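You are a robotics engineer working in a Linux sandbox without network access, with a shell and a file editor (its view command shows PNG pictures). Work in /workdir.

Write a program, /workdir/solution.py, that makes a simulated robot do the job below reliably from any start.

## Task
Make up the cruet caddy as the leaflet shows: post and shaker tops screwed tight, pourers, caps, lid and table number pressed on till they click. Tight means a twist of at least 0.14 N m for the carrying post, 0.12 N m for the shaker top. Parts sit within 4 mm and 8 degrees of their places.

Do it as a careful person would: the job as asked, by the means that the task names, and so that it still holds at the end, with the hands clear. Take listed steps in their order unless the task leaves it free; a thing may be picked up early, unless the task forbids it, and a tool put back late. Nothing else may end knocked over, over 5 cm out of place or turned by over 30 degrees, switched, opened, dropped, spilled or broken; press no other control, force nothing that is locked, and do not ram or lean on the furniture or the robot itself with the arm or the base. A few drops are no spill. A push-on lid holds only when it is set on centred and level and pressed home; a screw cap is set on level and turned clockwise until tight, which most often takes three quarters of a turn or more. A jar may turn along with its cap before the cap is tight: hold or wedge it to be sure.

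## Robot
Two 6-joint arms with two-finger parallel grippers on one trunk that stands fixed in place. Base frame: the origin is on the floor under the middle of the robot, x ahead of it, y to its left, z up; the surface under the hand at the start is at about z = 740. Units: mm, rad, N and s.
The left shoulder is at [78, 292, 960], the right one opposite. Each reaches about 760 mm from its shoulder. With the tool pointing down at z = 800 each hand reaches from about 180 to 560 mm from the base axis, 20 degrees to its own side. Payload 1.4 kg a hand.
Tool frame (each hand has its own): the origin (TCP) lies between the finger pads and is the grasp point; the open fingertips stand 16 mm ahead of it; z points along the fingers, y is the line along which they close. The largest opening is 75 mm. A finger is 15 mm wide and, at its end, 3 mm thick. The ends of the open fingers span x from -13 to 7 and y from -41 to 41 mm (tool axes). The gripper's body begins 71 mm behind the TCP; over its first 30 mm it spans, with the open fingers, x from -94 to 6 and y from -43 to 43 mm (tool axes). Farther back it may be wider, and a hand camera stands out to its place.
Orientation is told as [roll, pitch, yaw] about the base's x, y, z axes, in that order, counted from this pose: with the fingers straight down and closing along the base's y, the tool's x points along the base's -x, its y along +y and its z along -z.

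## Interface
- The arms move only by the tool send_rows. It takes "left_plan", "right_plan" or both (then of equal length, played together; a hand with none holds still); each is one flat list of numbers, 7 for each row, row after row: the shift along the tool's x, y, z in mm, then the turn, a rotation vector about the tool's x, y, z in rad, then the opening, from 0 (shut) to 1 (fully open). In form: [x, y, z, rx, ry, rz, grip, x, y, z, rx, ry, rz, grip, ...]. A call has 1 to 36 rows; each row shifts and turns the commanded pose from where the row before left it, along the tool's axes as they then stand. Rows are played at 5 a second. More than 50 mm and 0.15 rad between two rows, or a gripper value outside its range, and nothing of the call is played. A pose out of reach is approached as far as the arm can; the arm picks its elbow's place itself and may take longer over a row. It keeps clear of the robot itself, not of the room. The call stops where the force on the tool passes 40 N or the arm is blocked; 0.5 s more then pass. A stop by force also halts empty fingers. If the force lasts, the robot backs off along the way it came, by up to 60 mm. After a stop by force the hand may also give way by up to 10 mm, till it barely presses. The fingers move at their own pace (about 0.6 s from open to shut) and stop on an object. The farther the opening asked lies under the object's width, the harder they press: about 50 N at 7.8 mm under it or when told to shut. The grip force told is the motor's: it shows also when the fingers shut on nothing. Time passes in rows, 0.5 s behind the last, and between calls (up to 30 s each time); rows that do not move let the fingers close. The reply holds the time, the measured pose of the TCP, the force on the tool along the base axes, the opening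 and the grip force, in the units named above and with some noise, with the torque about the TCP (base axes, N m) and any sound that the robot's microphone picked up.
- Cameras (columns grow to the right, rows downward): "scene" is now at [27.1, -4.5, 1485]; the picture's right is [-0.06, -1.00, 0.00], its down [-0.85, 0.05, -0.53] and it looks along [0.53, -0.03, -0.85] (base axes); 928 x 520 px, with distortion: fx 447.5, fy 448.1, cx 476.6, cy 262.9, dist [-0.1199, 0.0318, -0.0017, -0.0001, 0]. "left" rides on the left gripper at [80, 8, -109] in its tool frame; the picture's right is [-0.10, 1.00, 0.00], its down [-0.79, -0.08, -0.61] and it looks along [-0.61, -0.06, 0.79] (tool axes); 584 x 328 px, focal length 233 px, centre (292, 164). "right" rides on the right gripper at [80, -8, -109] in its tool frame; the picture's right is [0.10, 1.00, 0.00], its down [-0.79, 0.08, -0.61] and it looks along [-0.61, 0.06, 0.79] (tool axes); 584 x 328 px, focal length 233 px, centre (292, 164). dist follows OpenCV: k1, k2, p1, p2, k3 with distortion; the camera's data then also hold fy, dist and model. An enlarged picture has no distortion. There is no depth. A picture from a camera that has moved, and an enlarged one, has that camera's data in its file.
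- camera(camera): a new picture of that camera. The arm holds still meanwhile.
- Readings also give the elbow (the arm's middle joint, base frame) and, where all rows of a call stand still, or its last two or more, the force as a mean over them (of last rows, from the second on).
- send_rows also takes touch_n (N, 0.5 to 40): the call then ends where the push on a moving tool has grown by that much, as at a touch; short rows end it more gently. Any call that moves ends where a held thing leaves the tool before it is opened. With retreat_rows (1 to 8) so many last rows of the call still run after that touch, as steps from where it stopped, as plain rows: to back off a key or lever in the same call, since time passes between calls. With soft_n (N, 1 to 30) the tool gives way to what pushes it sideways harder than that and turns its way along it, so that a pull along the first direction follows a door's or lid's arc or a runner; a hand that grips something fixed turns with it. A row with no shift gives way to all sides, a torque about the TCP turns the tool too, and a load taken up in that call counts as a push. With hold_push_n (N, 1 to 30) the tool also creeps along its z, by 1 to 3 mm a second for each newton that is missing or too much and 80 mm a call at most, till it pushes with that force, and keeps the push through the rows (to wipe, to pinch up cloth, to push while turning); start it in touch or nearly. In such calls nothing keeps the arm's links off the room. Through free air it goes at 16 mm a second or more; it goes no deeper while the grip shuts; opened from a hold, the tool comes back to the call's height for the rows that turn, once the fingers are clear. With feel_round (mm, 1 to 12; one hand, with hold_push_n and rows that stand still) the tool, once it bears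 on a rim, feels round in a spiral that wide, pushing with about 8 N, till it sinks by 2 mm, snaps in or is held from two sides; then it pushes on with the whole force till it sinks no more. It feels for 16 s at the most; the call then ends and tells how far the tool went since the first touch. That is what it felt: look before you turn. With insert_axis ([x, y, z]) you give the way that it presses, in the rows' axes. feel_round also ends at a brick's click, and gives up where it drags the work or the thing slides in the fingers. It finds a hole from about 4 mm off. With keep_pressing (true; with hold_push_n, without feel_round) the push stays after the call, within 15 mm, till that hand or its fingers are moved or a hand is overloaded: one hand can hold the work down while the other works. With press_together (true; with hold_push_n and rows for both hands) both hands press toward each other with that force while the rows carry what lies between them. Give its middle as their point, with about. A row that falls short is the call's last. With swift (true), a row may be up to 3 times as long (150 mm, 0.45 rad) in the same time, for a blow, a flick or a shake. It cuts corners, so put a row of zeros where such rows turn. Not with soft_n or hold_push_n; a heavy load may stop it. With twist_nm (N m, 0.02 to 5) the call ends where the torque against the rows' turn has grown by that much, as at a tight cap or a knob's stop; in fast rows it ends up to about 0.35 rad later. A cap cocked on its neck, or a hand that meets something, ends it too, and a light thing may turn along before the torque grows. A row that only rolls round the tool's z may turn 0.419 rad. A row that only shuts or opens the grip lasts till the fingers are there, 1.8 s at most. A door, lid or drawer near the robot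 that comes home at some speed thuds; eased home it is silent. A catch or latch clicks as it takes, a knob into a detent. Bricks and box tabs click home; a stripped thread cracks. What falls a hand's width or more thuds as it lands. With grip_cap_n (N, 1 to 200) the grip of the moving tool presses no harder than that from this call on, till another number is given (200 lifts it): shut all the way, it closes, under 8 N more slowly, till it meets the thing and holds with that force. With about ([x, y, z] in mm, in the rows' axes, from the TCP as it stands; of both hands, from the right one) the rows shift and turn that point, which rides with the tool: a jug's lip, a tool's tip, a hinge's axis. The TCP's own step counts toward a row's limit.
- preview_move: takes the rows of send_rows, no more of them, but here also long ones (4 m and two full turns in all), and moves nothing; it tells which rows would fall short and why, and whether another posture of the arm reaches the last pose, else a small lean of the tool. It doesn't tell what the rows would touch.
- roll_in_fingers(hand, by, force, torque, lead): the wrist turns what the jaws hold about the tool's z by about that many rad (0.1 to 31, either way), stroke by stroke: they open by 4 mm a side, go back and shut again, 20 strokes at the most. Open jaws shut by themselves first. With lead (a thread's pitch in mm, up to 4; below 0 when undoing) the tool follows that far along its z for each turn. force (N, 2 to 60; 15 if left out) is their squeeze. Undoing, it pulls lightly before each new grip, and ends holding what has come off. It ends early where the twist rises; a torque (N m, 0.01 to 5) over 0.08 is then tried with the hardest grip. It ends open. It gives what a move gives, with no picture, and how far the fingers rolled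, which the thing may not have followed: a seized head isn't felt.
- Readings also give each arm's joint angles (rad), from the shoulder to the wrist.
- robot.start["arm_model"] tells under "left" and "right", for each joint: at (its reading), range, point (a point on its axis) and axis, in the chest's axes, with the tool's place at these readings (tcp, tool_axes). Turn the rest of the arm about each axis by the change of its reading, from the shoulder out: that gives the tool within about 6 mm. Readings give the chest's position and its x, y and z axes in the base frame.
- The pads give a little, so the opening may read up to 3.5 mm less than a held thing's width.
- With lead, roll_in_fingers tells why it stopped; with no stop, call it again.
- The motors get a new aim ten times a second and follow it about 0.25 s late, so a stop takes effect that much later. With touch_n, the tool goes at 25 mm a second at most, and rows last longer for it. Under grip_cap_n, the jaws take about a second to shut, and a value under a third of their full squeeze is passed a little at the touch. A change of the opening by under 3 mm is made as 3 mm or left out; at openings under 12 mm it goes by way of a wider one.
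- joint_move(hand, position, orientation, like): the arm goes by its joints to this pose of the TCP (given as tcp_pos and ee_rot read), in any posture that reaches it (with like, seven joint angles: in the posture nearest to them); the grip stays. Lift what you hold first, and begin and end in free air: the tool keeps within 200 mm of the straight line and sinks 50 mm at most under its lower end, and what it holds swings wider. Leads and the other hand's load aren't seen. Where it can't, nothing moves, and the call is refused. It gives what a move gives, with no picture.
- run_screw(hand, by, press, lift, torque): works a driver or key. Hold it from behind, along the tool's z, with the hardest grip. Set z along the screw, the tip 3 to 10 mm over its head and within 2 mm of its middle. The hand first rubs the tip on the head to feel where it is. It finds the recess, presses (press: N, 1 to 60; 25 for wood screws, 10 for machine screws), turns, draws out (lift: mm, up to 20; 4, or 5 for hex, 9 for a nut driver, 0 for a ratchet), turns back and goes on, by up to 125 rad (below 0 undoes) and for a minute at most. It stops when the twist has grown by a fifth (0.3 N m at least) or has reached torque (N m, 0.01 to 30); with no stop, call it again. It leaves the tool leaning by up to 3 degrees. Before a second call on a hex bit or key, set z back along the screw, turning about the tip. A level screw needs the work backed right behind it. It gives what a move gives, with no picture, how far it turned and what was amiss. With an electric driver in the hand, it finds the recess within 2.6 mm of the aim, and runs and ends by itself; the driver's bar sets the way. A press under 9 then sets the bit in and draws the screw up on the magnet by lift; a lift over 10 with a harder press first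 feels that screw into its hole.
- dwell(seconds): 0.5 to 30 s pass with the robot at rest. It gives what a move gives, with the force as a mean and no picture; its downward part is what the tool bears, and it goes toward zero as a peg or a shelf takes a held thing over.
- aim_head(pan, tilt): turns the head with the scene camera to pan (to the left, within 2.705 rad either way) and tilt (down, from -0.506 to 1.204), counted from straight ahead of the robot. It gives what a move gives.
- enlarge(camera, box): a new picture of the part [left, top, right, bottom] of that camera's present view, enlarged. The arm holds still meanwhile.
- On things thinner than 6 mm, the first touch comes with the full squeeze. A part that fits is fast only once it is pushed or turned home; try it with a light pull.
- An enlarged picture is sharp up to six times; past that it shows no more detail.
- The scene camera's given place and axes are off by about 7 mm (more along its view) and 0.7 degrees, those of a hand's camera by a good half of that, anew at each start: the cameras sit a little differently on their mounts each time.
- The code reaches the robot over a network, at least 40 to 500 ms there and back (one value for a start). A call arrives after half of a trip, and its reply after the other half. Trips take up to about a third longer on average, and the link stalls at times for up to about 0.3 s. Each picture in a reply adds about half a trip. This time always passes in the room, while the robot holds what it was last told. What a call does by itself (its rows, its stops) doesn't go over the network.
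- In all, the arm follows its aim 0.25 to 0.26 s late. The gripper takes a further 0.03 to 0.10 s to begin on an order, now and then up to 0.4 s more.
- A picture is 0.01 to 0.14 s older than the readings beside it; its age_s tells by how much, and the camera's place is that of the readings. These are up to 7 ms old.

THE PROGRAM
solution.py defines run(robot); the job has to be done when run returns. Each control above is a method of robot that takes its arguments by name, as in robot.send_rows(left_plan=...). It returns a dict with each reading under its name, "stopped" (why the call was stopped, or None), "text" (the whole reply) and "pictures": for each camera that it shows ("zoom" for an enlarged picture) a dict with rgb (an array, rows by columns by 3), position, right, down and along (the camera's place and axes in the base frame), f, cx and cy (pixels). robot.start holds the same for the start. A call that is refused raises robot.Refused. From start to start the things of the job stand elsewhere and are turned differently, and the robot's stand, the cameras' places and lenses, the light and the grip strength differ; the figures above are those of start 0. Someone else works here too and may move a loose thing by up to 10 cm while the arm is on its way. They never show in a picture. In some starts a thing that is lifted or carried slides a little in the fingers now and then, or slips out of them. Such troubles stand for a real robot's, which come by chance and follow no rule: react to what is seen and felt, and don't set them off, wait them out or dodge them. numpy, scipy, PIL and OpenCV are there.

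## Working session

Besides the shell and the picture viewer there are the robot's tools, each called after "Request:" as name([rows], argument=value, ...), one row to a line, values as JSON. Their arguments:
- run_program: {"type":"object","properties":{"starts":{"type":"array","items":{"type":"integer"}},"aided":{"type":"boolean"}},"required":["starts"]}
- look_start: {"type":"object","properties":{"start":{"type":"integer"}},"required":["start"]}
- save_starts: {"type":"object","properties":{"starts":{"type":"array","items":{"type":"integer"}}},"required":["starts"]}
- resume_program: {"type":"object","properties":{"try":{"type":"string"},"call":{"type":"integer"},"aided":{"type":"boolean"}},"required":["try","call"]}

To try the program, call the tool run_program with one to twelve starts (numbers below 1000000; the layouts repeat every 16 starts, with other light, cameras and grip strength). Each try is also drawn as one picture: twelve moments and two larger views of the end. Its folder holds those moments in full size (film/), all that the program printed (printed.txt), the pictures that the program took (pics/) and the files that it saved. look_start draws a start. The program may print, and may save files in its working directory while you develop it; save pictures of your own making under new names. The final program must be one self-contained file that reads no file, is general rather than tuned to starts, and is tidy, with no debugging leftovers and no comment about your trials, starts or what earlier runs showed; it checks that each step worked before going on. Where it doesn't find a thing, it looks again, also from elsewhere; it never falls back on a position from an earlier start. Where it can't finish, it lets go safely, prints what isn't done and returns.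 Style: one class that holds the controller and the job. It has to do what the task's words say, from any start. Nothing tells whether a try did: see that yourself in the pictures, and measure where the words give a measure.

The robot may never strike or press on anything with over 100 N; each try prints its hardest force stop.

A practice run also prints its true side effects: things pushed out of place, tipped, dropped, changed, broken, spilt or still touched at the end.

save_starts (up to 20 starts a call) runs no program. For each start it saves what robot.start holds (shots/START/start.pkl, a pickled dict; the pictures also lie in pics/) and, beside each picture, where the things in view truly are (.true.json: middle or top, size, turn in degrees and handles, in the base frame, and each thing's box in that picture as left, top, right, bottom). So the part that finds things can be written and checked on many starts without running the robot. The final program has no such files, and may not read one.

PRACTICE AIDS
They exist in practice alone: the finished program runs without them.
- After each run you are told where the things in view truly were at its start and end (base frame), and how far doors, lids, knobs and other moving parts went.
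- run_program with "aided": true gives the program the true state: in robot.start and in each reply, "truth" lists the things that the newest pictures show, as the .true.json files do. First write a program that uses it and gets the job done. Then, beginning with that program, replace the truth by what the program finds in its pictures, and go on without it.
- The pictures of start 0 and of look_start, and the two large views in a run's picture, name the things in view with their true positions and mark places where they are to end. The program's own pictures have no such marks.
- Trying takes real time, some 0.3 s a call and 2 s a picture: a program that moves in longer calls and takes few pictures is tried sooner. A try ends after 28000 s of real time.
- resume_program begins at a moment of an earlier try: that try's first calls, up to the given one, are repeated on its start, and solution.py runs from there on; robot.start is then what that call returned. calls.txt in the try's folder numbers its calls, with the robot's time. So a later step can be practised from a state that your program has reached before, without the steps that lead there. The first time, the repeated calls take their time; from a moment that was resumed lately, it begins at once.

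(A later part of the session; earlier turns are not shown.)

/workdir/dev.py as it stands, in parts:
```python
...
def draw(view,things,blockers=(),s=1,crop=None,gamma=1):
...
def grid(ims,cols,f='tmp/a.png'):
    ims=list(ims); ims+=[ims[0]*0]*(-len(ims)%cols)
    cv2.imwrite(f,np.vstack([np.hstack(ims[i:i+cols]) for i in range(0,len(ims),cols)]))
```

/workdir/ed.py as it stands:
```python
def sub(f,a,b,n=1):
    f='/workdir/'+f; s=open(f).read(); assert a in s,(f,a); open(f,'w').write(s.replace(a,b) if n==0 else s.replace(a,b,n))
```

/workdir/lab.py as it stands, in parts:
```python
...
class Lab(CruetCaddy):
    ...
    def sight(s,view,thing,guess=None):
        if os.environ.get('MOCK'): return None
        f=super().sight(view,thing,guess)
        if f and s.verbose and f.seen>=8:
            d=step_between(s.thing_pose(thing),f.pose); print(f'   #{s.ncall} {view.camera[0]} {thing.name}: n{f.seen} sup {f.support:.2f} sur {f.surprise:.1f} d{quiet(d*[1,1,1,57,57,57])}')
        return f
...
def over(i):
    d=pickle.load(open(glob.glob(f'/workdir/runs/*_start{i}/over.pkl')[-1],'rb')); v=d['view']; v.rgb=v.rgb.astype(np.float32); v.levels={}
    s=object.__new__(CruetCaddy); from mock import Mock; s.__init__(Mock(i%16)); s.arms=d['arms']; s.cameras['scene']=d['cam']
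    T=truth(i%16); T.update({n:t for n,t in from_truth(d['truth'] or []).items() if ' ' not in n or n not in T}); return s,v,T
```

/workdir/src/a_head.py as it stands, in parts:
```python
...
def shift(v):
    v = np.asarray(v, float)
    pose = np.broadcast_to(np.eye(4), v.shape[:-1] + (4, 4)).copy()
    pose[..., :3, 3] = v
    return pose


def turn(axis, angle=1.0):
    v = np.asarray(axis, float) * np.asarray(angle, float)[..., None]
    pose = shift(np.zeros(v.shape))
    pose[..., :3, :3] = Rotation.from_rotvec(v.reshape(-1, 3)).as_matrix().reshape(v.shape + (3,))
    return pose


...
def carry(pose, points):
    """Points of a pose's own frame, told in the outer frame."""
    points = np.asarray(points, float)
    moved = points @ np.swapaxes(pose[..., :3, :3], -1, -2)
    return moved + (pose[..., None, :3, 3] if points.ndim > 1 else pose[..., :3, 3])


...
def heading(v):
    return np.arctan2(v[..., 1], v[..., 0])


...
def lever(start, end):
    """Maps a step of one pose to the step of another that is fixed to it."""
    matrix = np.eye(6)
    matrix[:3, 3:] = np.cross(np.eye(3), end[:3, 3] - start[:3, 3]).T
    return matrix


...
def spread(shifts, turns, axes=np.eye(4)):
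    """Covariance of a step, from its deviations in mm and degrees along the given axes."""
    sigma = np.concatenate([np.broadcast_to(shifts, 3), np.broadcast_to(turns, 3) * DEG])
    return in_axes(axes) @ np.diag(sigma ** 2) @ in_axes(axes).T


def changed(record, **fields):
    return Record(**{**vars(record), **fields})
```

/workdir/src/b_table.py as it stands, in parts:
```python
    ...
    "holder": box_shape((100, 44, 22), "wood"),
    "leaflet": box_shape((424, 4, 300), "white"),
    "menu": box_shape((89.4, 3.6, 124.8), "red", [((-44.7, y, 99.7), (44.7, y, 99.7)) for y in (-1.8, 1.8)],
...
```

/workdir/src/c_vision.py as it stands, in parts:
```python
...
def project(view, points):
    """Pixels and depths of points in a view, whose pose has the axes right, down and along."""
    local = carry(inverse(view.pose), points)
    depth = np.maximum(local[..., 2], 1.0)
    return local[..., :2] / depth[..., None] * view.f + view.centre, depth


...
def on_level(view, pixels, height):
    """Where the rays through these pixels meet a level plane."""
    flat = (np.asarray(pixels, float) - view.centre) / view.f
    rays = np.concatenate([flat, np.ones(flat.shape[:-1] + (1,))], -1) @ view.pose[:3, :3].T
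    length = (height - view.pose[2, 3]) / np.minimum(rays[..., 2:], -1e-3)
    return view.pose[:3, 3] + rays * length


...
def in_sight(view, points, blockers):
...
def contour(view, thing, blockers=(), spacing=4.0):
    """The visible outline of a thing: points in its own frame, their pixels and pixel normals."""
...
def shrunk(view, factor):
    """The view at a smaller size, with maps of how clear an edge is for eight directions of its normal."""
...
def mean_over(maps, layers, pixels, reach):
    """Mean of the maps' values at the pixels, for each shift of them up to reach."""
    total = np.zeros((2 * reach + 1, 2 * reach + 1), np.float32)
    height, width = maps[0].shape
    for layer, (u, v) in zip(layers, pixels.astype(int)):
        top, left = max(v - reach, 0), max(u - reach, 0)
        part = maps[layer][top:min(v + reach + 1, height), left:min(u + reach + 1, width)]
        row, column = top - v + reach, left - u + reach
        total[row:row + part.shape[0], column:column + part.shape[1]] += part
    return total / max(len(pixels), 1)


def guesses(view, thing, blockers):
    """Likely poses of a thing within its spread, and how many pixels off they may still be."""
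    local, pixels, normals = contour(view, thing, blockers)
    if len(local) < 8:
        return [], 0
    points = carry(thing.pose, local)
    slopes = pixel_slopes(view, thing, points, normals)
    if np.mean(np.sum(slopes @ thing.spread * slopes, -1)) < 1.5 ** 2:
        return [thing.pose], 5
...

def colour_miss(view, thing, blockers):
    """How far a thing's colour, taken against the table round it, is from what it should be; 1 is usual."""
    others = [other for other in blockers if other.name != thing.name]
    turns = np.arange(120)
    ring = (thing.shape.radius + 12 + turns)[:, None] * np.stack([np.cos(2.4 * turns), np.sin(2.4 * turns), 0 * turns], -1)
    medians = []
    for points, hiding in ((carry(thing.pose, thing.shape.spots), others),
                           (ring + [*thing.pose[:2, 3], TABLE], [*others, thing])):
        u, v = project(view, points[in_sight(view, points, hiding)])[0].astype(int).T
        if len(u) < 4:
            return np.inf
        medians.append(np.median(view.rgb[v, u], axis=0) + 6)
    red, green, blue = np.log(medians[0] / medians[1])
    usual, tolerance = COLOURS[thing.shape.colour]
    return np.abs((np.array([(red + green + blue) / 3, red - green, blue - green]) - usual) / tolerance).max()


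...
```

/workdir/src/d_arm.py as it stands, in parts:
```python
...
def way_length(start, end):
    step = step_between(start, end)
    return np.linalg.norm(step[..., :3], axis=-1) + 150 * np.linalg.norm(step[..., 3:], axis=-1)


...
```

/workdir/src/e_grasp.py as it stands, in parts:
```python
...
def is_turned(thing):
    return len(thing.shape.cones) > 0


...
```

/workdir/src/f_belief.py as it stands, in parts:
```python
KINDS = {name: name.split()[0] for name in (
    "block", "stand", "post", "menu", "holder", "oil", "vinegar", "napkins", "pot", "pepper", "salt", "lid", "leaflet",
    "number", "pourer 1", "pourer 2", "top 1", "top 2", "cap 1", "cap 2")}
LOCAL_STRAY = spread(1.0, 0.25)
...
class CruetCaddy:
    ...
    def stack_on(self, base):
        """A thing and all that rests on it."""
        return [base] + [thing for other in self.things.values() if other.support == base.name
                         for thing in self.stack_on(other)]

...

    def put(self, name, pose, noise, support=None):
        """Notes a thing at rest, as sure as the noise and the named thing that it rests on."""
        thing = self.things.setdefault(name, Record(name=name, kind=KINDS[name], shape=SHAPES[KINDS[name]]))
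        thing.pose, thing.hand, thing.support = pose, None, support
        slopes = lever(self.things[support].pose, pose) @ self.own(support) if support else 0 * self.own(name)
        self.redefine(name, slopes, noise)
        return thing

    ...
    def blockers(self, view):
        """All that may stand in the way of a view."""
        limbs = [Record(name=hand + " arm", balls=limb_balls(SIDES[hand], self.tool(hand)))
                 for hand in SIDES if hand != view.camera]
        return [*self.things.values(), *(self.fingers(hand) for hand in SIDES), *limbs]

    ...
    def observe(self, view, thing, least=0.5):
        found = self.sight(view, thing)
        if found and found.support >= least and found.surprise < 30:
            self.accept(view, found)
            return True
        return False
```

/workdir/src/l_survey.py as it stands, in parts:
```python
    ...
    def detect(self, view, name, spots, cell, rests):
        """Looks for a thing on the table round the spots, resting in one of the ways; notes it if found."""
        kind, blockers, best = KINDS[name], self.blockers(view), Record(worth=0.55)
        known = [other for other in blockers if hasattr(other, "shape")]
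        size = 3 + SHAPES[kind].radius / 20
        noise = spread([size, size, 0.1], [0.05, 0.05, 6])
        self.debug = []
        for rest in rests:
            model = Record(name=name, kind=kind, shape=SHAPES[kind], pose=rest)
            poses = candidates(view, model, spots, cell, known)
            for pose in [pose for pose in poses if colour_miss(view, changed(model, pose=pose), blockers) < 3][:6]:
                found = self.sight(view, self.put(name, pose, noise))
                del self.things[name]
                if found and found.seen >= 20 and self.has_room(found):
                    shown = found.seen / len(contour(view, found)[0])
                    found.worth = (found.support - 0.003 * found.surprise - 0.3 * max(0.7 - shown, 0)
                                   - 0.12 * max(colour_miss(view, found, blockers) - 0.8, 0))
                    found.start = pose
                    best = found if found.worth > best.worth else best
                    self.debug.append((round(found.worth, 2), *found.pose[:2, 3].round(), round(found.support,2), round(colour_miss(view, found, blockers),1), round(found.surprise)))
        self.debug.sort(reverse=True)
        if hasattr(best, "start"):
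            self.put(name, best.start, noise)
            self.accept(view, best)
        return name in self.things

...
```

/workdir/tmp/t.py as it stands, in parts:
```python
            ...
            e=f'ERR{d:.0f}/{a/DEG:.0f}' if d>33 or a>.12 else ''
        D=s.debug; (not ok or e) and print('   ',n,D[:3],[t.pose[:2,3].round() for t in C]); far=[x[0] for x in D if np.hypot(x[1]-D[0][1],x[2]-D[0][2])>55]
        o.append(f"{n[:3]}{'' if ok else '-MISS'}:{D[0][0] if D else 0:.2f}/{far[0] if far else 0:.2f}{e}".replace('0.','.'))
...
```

```bash
cd /workdir && python3 - <<'E'
s=open('/workdir/src/c_vision.py').read()
s=s[:s.index('def colour_miss(')]
s+='''def sunflower(count, inner, outer):
    """Points spread evenly over a level ring."""
    turns = np.arange(count)
    radii = np.sqrt(np.linspace(inner ** 2, outer ** 2, count))
    return radii[:, None] * np.stack([np.cos(2.4 * turns), np.sin(2.4 * turns), 0 * turns], -1)


def tones(rgb):
    """Brightness, redness and blueness, as logarithms."""
    return np.log(rgb + 6.0) @ np.array([[1 / 3, 1, 0], [1 / 3, -1, -1], [1 / 3, 0, 1]])


def tones_at(view, points, blockers):
    u, v = project(view, points[in_sight(view, points, blockers)])[0].astype(int).T
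    return tones(view.rgb[v, u])


def table_tone(view, spot, radius, blockers):
    """The table's tone round a spot, or None where too little of the table shows there."""
    seen = tones_at(view, sunflower(120, radius, radius + 110) + [*spot[:2], TABLE], blockers)
    seen = seen[np.abs(seen[:, 1:] - view.table[1:]).max(1) < 0.06]
    return np.median(seen, axis=0) if len(seen) > 15 else None


def colour_miss(view, thing, blockers):
    """How far a thing's colour, taken against the table round it, is from what it should be; 1 is usual."""
    others = [other for other in blockers if other.name != thing.name]
    seen = tones_at(view, carry(thing.pose, thing.shape.spots), others)
    table = table_tone(view, thing.pose[:3, 3], thing.shape.radius, [*others, thing])
    usual, tolerance = COLOURS[thing.shape.colour]
    return np.inf if table is None or len(seen) < 4 else np.abs((np.median(seen, axis=0) - table - usual) / tolerance).max()


def unexplained(view, factor, known):
    """The edge maps and tones of a view at a smaller size, without what the known things account for."""
    small = shrunk(view, factor)
    free = np.ones(small.rgb.shape[:2], np.float32)
    for thing in known:
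        for part in thing.shape.skin:
            pixels, depth = project(small, carry(thing.pose, part))
            if depth.min() > 20:
                hull = cv2.convexHull(pixels.round().astype(np.int32))
                cv2.fillConvexPoly(free, hull, 0)
                cv2.polylines(free, [hull], True, 0, 2)
    return changed(small, edges=[edges * free for edges in small.edges], free=free)


def candidates(view, thing, spots, cell, blockers):
    """Places round the spots where a resting thing, turned any way, meets edges and its colour; the best first."""
    round_about = is_turned(thing) and abs(thing.pose[2, 2]) > 0.99
    spins = NO_SPIN if round_about else SPINS if thing.kind != "leaflet" else turn(Z, np.arange(-120, -59, 5) * DEG)
    usual, tolerance = COLOURS[thing.shape.colour]
    levels, found = {}, []
    for spot in spots:
        table = table_tone(view, spot, 0, blockers)
        if table is None:
            continue
        scale = view.f / np.linalg.norm(spot - view.pose[:3, 3])
        factor = int(2 ** np.clip(np.round(np.log2(scale * thing.shape.radius / 18)), 0, 4))
        if factor not in levels:
            levels[factor] = unexplained(view, factor, [other for other in blockers if hasattr(other, "shape")])
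        small, reach = levels[factor], int(0.6 * cell * scale / factor) + 1
        anchor, span = project(small, spot)[0], reach + 3 * thing.shape.radius * scale / factor
        low, high = (np.clip(anchor + way * span, 0, small.size).astype(int) for way in (-1, 1))
        crop = np.s_[low[1]:high[1], low[0]:high[0]]
        tint = small.free[crop] / (1 + np.sum(((tones(small.rgb[crop]) - table - usual) / tolerance) ** 4, -1) / 8)
        for spin in spins:
            pose = shift(spot - TABLE * Z) @ spin @ thing.pose
            _, pixels, normals = contour(small, changed(thing, pose=pose), (), 2.5)
            score = mean_over(small.edges, np.round(heading(normals) * 8 / np.pi).astype(int) % 8, pixels, reach)
            if score.max() < 0.05 or len(pixels) < 12:
                break
            pixels = project(small, carry(pose, thing.shape.spots[::2]))[0] - low
            score *= 0.4 + mean_over([tint], np.zeros(len(pixels), int), pixels, reach)
            peaks = np.where(score == maximum_filter(score, 9), score, 0)
            for index in np.argpartition(-peaks.ravel(), 2)[:1 + round_about]:
                offset = np.array(np.unravel_index(index, score.shape)[::-1]) - reach
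                found.append((peaks.flat[index], shift(on_level(small, anchor + offset, TABLE) - spot) @ pose))
    chosen = []
    for _, pose in sorted(found, key=lambda candidate: -candidate[0])[:200]:
        if len(chosen) < 8 and all(way_length(pose, other) > 12 + 28 * (not round_about) for other in chosen):
            chosen.append(pose)
    return chosen


'''
s=s.replace('''        top, left = max(v - reach, 0), max(u - reach, 0)
        part = maps[layer][top:min(v + reach + 1, height), left:min(u + reach + 1, width)]
''','''        top, left = max(v - reach, 0), max(u - reach, 0)
        part = maps[layer][top:max(v + reach + 1, 0), left:max(u + reach + 1, 0)]
''').replace("    height, width = maps[0].shape\n","")
open('/workdir/src/c_vision.py','w').write(s)
E
cat > tmp/e.py <<'E'
from ed import sub
sub('src/l_survey.py','''        known = [other for other in blockers if hasattr(other, "shape")]
''','''        view.table = np.median(tones_at(view, sunflower(600, 0, 420) + [450, 0, TABLE], blockers), axis=0)
''')
sub('src/l_survey.py','''            poses = candidates(view, model, spots, cell, known)
            for pose in [pose for pose in poses if colour_miss(view, changed(model, pose=pose), blockers) < 3][:6]:
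''','''            for pose in candidates(view, model, spots, cell, blockers):
''')
sub('src/l_survey.py','''- 0.12 * max(colour_miss(view, found, blockers) - 0.8, 0))''','''- (0.03 if kind == "pourer" else 0.15) * max(colour_miss(view, found, blockers) - 0.8, 0))''')
sub('src/f_belief.py','''"block", "stand", "post", "menu", "holder", "oil", "vinegar", "napkins", "pot", "pepper", "salt", "lid", "leaflet",
    "number",''','''"block", "oil", "vinegar", "pot", "pepper", "lid", "menu", "holder", "leaflet", "stand", "post", "salt", "napkins",
    "number",''')
E
./py tmp/e.py; sed -i "s/print('   ',n,D\[:3\]/print('   ',n,D[:2]/" tmp/t.py
(./py tmp/t.py 17 18 19 37 > tmp/f1.txt 2>&1 &  ./py tmp/t.py 22 23 26 30 > tmp/f2.txt 2>&1; wait); cat tmp/f1.txt tmp/f2.txt | sed 's/array//g; s/\.0,/,/g'
```

```text
    pourer 1 [(0.68, 506, -363, 0.74, 2.7, 2), (0.68, 342, -168, 0.69, 0.9, 2)] [([ 488., -397.]), ([ 351., -176.])]
17 64s blo:.94/.19 oil:.79/.00 vin:.83/.07 pot:.81/.28 pep:.82/.37 lid:.83/.40 men:.72/.31 holder:True lea:.57/.24 sta:.79/.33 post:True sal:.88/.38 nap:.74/.28 num:.75/.43 pou:.68/.68ERR12/91 pou:.68/.33 top:.75/.71 top:.71/.30 cap:.84/.77 cap:.77/.00
    leaflet [(0.24, 239, -118, 0.31, 1.3, 2), (0.18, 240, -97, 0.3, 1.4, 8)] []
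    pourer 1 [(0.64, 870, -100, 0.67, 1.4, 4), (0.56, 863, -160, 0.58, 1.2, 2)] [([ 461., -104.]), ([ 470., -357.])]
    pourer 2 [(0.47, 769, -192, 0.47, 0.7, 1), (0.45, 786, -96, 0.46, 0.7, 1)] [([ 461., -104.]), ([ 470., -357.])]
    cap 2 [(0.51, 559, -645, 0.57, 1.1, 1), (0.47, 570, -657, 0.55, 1.3, 2)] [([ 390., -178.]), ([ 703., -120.])]
18 63s blo:.92/.25 oil:.85/.08 vin:.83/.11 pot:.73/.32 pep:.76/.35 lid:.83/.44 men:.79/.33 holder:True lea-MISS:.24/.15 sta:.94/.39 post:True sal:.88/.48 nap:.85/.64 num:.85/.59 pou:.64/.56ERR395/27 pou-MISS:.47/.45 top:.74/.72 top:.72/.52 cap:.78/.19 cap-MISS:.51/.37
    napkins [(0.59, 593, -702, 0.6, 0.9, 0), (0.59, 593, -702, 0.6, 0.9, 0)] [([639.,  55.])]
    top 1 [(0.77, 675, 496, 0.8, 1, 0), (0.73, 417, 400, 0.73, 0.3, 0)] [([423., 391.]), ([423., 392.])]
    cap 1 [(0.89, 465, -1, 0.89, 0.3, 1), (0.85, 583, -123, 0.85, 0.4, 0)] [([483., -14.]), ([ 589., -131.])]
19 51s blo:.91/.20 oil:.83/.24 vin:.89/.32 pot:.80/.33 pep:.79/.46 lid:.83/.39 men:.78/.51 holder:True lea:.59/.13 sta:.89/.48 post:True sal:.83/.47 nap:.59/.58ERR758/44 num:.84/.51 pou:.61/.35 pou:.60/.34 top:.77/.73ERR272/0 top:.73/.32 cap:.89/.85ERR10/180 cap:.84/.00
    leaflet [(0.18, 242, -345, 0.22, 1, 5), (0.16, 616, -336, 0.25, 1.3, 6)] []
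    pourer 2 [(0.46, 822, -96, 0.47, 0.7, 4), (0.45, 759, 110, 0.48, 1.3, 4)] [([ 312., -107.]), ([ 439., -126.])]
37 56s blo:.93/.21 oil:.80/-.02 vin:.81/.17 pot:.81/.32 pep:.80/.46 lid:.85/.43 men:.77/.35 holder:True lea-MISS:.18/.16 sta:.89/.29 post:True sal:.81/.50 nap:.84/.36 num:.86/.54 pou:.64/.51 pou-MISS:.46/.45 top:.80/.72 top:.72/.55 cap:.82/.76 cap:.77/.45
    leaflet [(0.29, 237, -101, 0.36, 1.1, 7), (0.26, 236, -134, 0.31, 1.1, 4)] []
    pourer 1 [(0.55, 794, 203, 0.59, 1.6, 3), (0.54, 830, 61, 0.56, 0.9, 4)] [([ 781., -240.]), ([ 571., -180.])]
    pourer 2 [(0.55, 830, 62, 0.56, 0.8, 5), (0.5, 816, -11, 0.52, 0.6, 9)] [([ 781., -240.]), ([ 571., -180.])]
    cap 1 [(0.9, 493, -438, 0.9, 0.3, 1), (0.88, 386, -443, 0.89, 0.4, 1)] [([ 398., -442.]), ([ 495., -448.])]
    cap 2 [(0.89, 386, -443, 0.89, 0.4, 1), (0.87, 401, -448, 0.87, 0.3, 1)] [([ 398., -442.]), ([ 495., -448.])]
22 67s blo:.95/.24 oil:.87/.06 vin:.88/.16 pot:.75/.34 pep:.84/.37 lid:.87/.43 men:.78/.25 holder:True lea-MISS:.29/.21 sta:.90/.46 post:True sal:.84/.45 nap:.76/.45 num:.87/.64 pou:.55/.54ERR409/91 pou-MISS:.55/.50 top:.82/.75 top:.76/.39 cap:.90/.88ERR1/178 cap:.89/.00ERR2/180
    leaflet [(0.19, 603, -579, 0.22, 1, 1), (0.16, 676, 628, 0.17, 0.5, 1)] []
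    pourer 2 [(0.54, 751, -391, 0.54, 0.5, 0), (0.53, 824, -372, 0.55, 0.6, 7)] [([ 261., -515.]), ([ 439., -657.])]
    top 2 [(0.64, 779, -184, 0.66, 0.6, 6), (0.43, 265, -497, 0.43, 0.6, 0)] [([ 264., -117.]), ([679.,  50.])]
    cap 2 [(0.61, 743, -201, 0.65, 1, 0), (0.6, 779, -313, 0.71, 1.5, 0)] [([ 501., -577.]), ([ 613., -205.])]
23 58s blo:.91/.22 oil:.81/.09 vin:.86/.07 pot:.79/.32 pep:.82/.41 lid:.88/.36 men:.82/.23 holder:True lea-MISS:.19/.16 sta:.92/.64 post:True sal:.90/.49 nap:.81/.67 num:.67/.51 pou:.81/.56 pou-MISS:.54/.53 top:.81/.44 top:.64/.43ERR256/0 cap:.85/.50 cap:.61/.60ERR137/91
    leaflet [(0.21, 519, -339, 0.31, 1.4, 2), (0.18, 657, 201, 0.27, 1.3, 4)] []
    pourer 1 [(0.55, 857, -94, 0.56, 0.9, 2), (0.48, 779, -35, 0.48, 0.6, 2)] [([502., -62.]), ([695., -93.])]
    pourer 2 [(0.55, 857, -94, 0.56, 0.9, 2), (0.48, 765, -30, 0.49, 1.1, 2)] [([502., -62.]), ([695., -93.])]
26 57s blo:.94/.00 oil:.82/.01 vin:.85/.26 pot:.81/.35 pep:.85/.43 lid:.85/.38 men:.79/.20 holder:True lea-MISS:.21/.18 sta:.88/.53 post:True sal:.89/.47 nap:.81/.56 num:.90/.51 pou-MISS:.55/.48 pou:.55/.48ERR190/100 top:.79/.71 top:.71/.59 cap:.86/.84 cap:.84/.00
30 56s blo:.91/-.03 oil:.80/-.01 vin:.79/.14 pot:.77/.30 pep:.79/.21 lid:.84/.38 men:.82/.34 holder:True lea:.80/.18 sta:.88/.29 post:True sal:.87/.47 nap:.91/-.11 num:.87/.24 pou:.69/.62 pou:.56/.28 top:.77/.75 top:.75/.33 cap:.78/.78 cap:.75/.00
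```

```bash
cd /workdir && cat > tmp/t2.py <<'E'
from lab import *
ims=[]
for i in (17,18,19,37,22,23,26,30):
    s,v,T=over(i); s.verbose=False
    for n,t in T.items(): s.put(n,t.pose,spread([.4,.4,.05],[.02,.02,.4]) if n not in('stand','holder') and t.pose[2,2]>.5 else spread([2,2,.3],[1,1,2]))
    for n in('block','oil','vinegar','pepper','pot'): s.observe(v,s.things[n])
    for n in('pourer 1','pourer 2'):
        f=s.sight(v,s.things[n]); f=f if f and f.seen>8 else s.things[n]
        a=draw(v,[f],s.blockers(v),s=1,crop=(90,90)) ; c=project(v,carry(f.pose,f.shape.middle))[0]
        u=changed(v,rgb=cv2.getRectSubPix(v.rgb,(90,90),(float(c[0]-.5),float(c[1]-.5))),centre=v.centre-c+45,size=np.array([90,90]))
        ims.append(draw(u,[f],s=2.1)); cv2.putText(ims[-1],f'{i} {getattr(f,"support",0):.2f}',(2,14),0,.5,(0,0,0))
grid(ims,8)
E
./py tmp/t2.py
```

```text
Traceback (most recent call last):
  File "/workdir/tmp/t2.py", line 11, in <module>
    ims.append(draw(u,[f],s=2.1)); cv2.putText(ims[-1],f'{i} {getattr(f,"support",0):.2f}',(2,14),0,.5,(0,0,0))
                                                             ^^^^^^^^^^^^^^^^^^^^^^^^^^^^
TypeError: unsupported format string passed to NoneType.__format__
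```

View /workdir/tmp/a.png

```text
The path /workdir/tmp/a.png does not exist. Please provide a valid path.
```

```bash
cd /workdir && cat > tmp/e.py <<'E'
from ed import sub
import re
for f in ('f_belief','j_skills'):
    s=open(f'/workdir/src/{f}.py').read()
    s=s.replace('thing.pose, thing.hand, thing.support = pose, None, support','thing.pose, thing.hand, thing.base = pose, None, base').replace('noise, support=None','noise, base=None').replace('lever(self.things[support].pose, pose) @ self.own(support) if support else','lever(self.things[base].pose, pose) @ self.own(base) if base else').replace('other.support == base.name','other.base == base.name')
    open(f'/workdir/src/{f}.py','w').write(s)
E
./py tmp/e.py; ./py tmp/t2.py && echo ok
```

```text
ok
```

View /workdir/tmp/a.png

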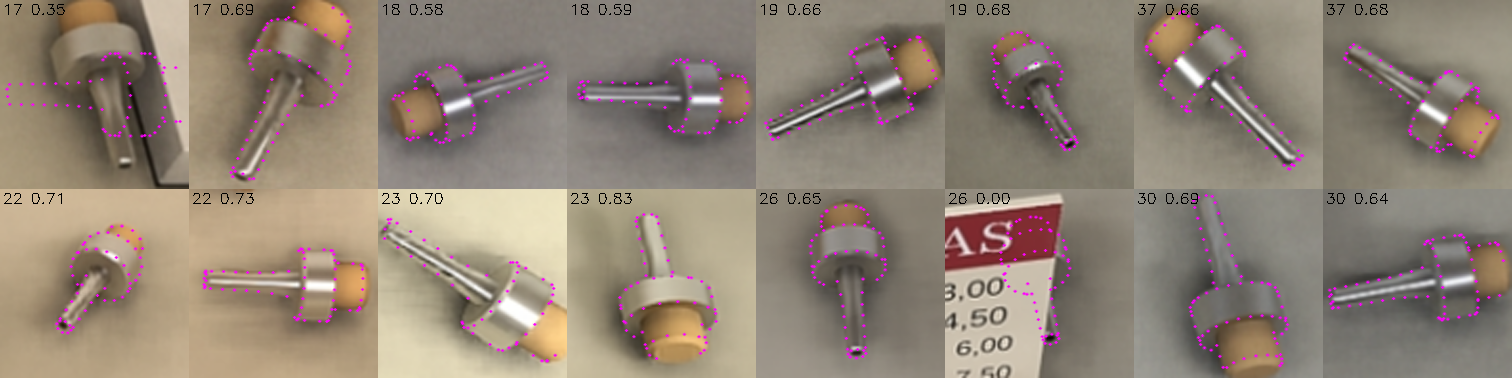

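```bash
cd /workdir && cat > tmp/e.py <<'E'
from ed import sub
sub('src/c_vision.py','** 4, -1) / 8)','** 4, -1) / 3)')
sub('src/c_vision.py','radius / 18)), 0, 4))','radius / 20)), 0, 3))')
sub('src/c_vision.py','''        if table is None:
            continue
''','''        if table is None or thing.kind == "leaflet" and spot[0] < 600:
            continue
''')
sub('src/c_vision.py','''            if score.max() < 0.05 or len(pixels) < 12:
                break
''','''            if score.max() < 0.03 and spin[0, 0] == 1:
                break
''')
sub('src/c_vision.py','''            score *= 0.4 + mean_over([tint], np.zeros(len(pixels), int), pixels, reach)
''','''            score *= (0.4 + mean_over([tint], np.zeros(len(pixels), int), pixels, reach)) * min(count / 20, 1)
''')
sub('src/c_vision.py','''            score = mean_over(small.edges, np.round(heading(normals) * 8 / np.pi).astype(int) % 8, pixels, reach)
            if score.max() < 0.03''','''            score, count = edge_scores(small, pixels, normals, reach), len(pixels)
            if score.max() < 0.03''')
sub('src/c_vision.py','''            score = mean_over(small.edges, np.round(heading(normals) * 8 / np.pi).astype(int) % 8, pixels, reach)
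''','''            score = edge_scores(small, pixels, normals, reach)
''')
sub('src/c_vision.py','''def guesses(''','''def edge_scores(view, pixels, normals, reach):
    return mean_over(view.edges, np.round(heading(normals) * 8 / np.pi).astype(int) % 8, pixels, reach)


def guesses(''')
sub('src/l_survey.py','(0.03 if kind == "pourer" else 0.15) * max(colour_miss(view, found, blockers) - 0.8, 0))','(0.03 if kind in ("pourer", "leaflet") else 0.15) * np.clip(colour_miss(view, found, blockers) - 0.8, 0, 5))')
sub('src/b_shapes.py' if '(424, 4, 300)' in open('/workdir/src/b_shapes.py').read() else 'src/b_table.py','(424, 4, 300), "white")','(424, 4, 300), "white", coloured=((-210, -2, 0), (210, 2, 30)))')
E
./py tmp/e.py; (./py tmp/t.py 17 18 19 37 > tmp/f1.txt 2>&1 &  ./py tmp/t.py 22 23 26 30 > tmp/f2.txt 2>&1; wait); cat tmp/f1.txt tmp/f2.txt | sed 's/array//g; s/\.0,/,/g; s/blo:.*men:/men:/'
```

```text
    pourer 2 [(0.67, 502, -365, 0.74, 2.9, 2), (0.64, 502, -365, 0.73, 2.8, 12)] [([ 488., -397.]), ([ 351., -176.])]
17 69s men:.71/.31 holder:True lea:.87/.72 sta:.79/.44 post:True sal:.88/.38 nap:.75/.40 num:.75/.44 pou:.68/.68 pou:.67/.32ERR14/91 top:.75/.71 top:.71/.31 cap:.84/.77 cap:.77/.00
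    cap 2 [(0.43, 574, -655, 0.56, 1.7, 0), (0.36, 552, -666, 0.44, 1.3, 0)] [([ 390., -178.]), ([ 703., -120.])]
18 70s men:.79/.17 holder:True lea:.92/.80 sta:.93/.29 post:True sal:.88/.48 nap:.85/.27 num:.85/.44 pou:.61/.57 pou:.58/.00 top:.73/.71 top:.71/.32 cap:.79/.00 cap-MISS:.43/.34
    napkins [(0.58, 645, -707, 0.63, 1.1, 0), (0.58, 596, -711, 0.59, 0.9, 0)] [([639.,  55.])]
    pourer 2 [(0.61, 695, 130, 0.62, 1, 1), (0.51, 777, 178, 0.67, inf, 5)] [([330., 100.]), ([674., -83.])]
    top 1 [(0.77, 678, 489, 0.81, 1.1, 0), (0.73, 421, 394, 0.73, 0.3, 0)] [([423., 391.]), ([423., 392.])]
    cap 1 [(0.89, 468, -7, 0.89, 0.3, 2), (0.87, 468, -6, 0.89, 0.3, 5)] [([483., -14.]), ([ 589., -131.])]
19 59s men:.79/.52 holder:True lea:.83/.79 sta:.89/.43 post:True sal:.86/.48 nap:.58/.42ERR764/44 num:.84/.53 pou:.66/.58 pou:.61/.51ERR201/67 top:.77/.73ERR273/0 top:.73/.59 cap:.89/.84ERR3/179 cap:.84/.00
37 66s men:.77/.34 holder:True lea:.89/.51 sta:.88/.38 post:True sal:.82/.51 nap:.84/.39 num:.86/.48 pou:.67/.65 pou:.65/.29 top:.80/.72 top:.72/.34 cap:.83/.76 cap:.76/.50
    pourer 2 [(0.36, 554, -682, 0.39, 1.2, 7), (0.36, 552, -689, 0.43, 3.3, 1)] [([ 781., -240.]), ([ 571., -180.])]
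    cap 2 [(0.89, 494, -439, 0.89, 0.3, 1), (0.85, 501, -453, 0.85, 0.3, 1)] [([ 398., -442.]), ([ 495., -448.])]
22 68s men:.79/.25 holder:True lea:.72/.62 sta:.89/.28 post:True sal:.85/.42 nap:.76/.48 num:.87/.55 pou:.72/.36 pou-MISS:.36/.29 top:.83/.76 top:.76/.36 cap:.89/.89 cap:.89/.00ERR3/178
    top 2 [(0.31, 355, -94, 0.32, 0.8, 3), (0.26, 534, 663, 0.29, 1, 4)] [([ 264., -117.]), ([679.,  50.])]
    cap 2 [(0.48, 510, 534, 0.55, 1.2, 1), (0.43, 501, 549, 0.57, 1.7, 0)] [([ 501., -577.]), ([ 613., -205.])]
23 64s men:.82/.26 holder:True lea:.70/.57 sta:.91/.51 post:True sal:.90/.48 nap:.81/.73 num:.67/.30 pou:.82/.68 pou:.69/.41 top:.82/.30 top-MISS:.31/.26 cap:.85/.00 cap-MISS:.48/.28
    pourer 2 [(0.3, 635, -711, 0.32, 1.2, 1), (0.29, 590, -656, 0.32, 1.4, 3)] [([502., -62.]), ([695., -93.])]
26 65s men:.79/.16 holder:True lea:.91/.63 sta:.88/.47 post:True sal:.89/.47 nap:.81/.60 num:.90/.42 pou:.56/.40 pou-MISS:.30/.29 top:.79/.71 top:.71/.29 cap:.86/.84 cap:.84/.00
30 67s men:.82/.34 holder:True lea:.79/.61 sta:.90/.29 post:True sal:.87/.48 nap:.91/.22 num:.87/.24 pou:.68/.56 pou:.56/.26 top:.76/.75 top:.75/.34 cap:.78/.78 cap:.78/.00
```

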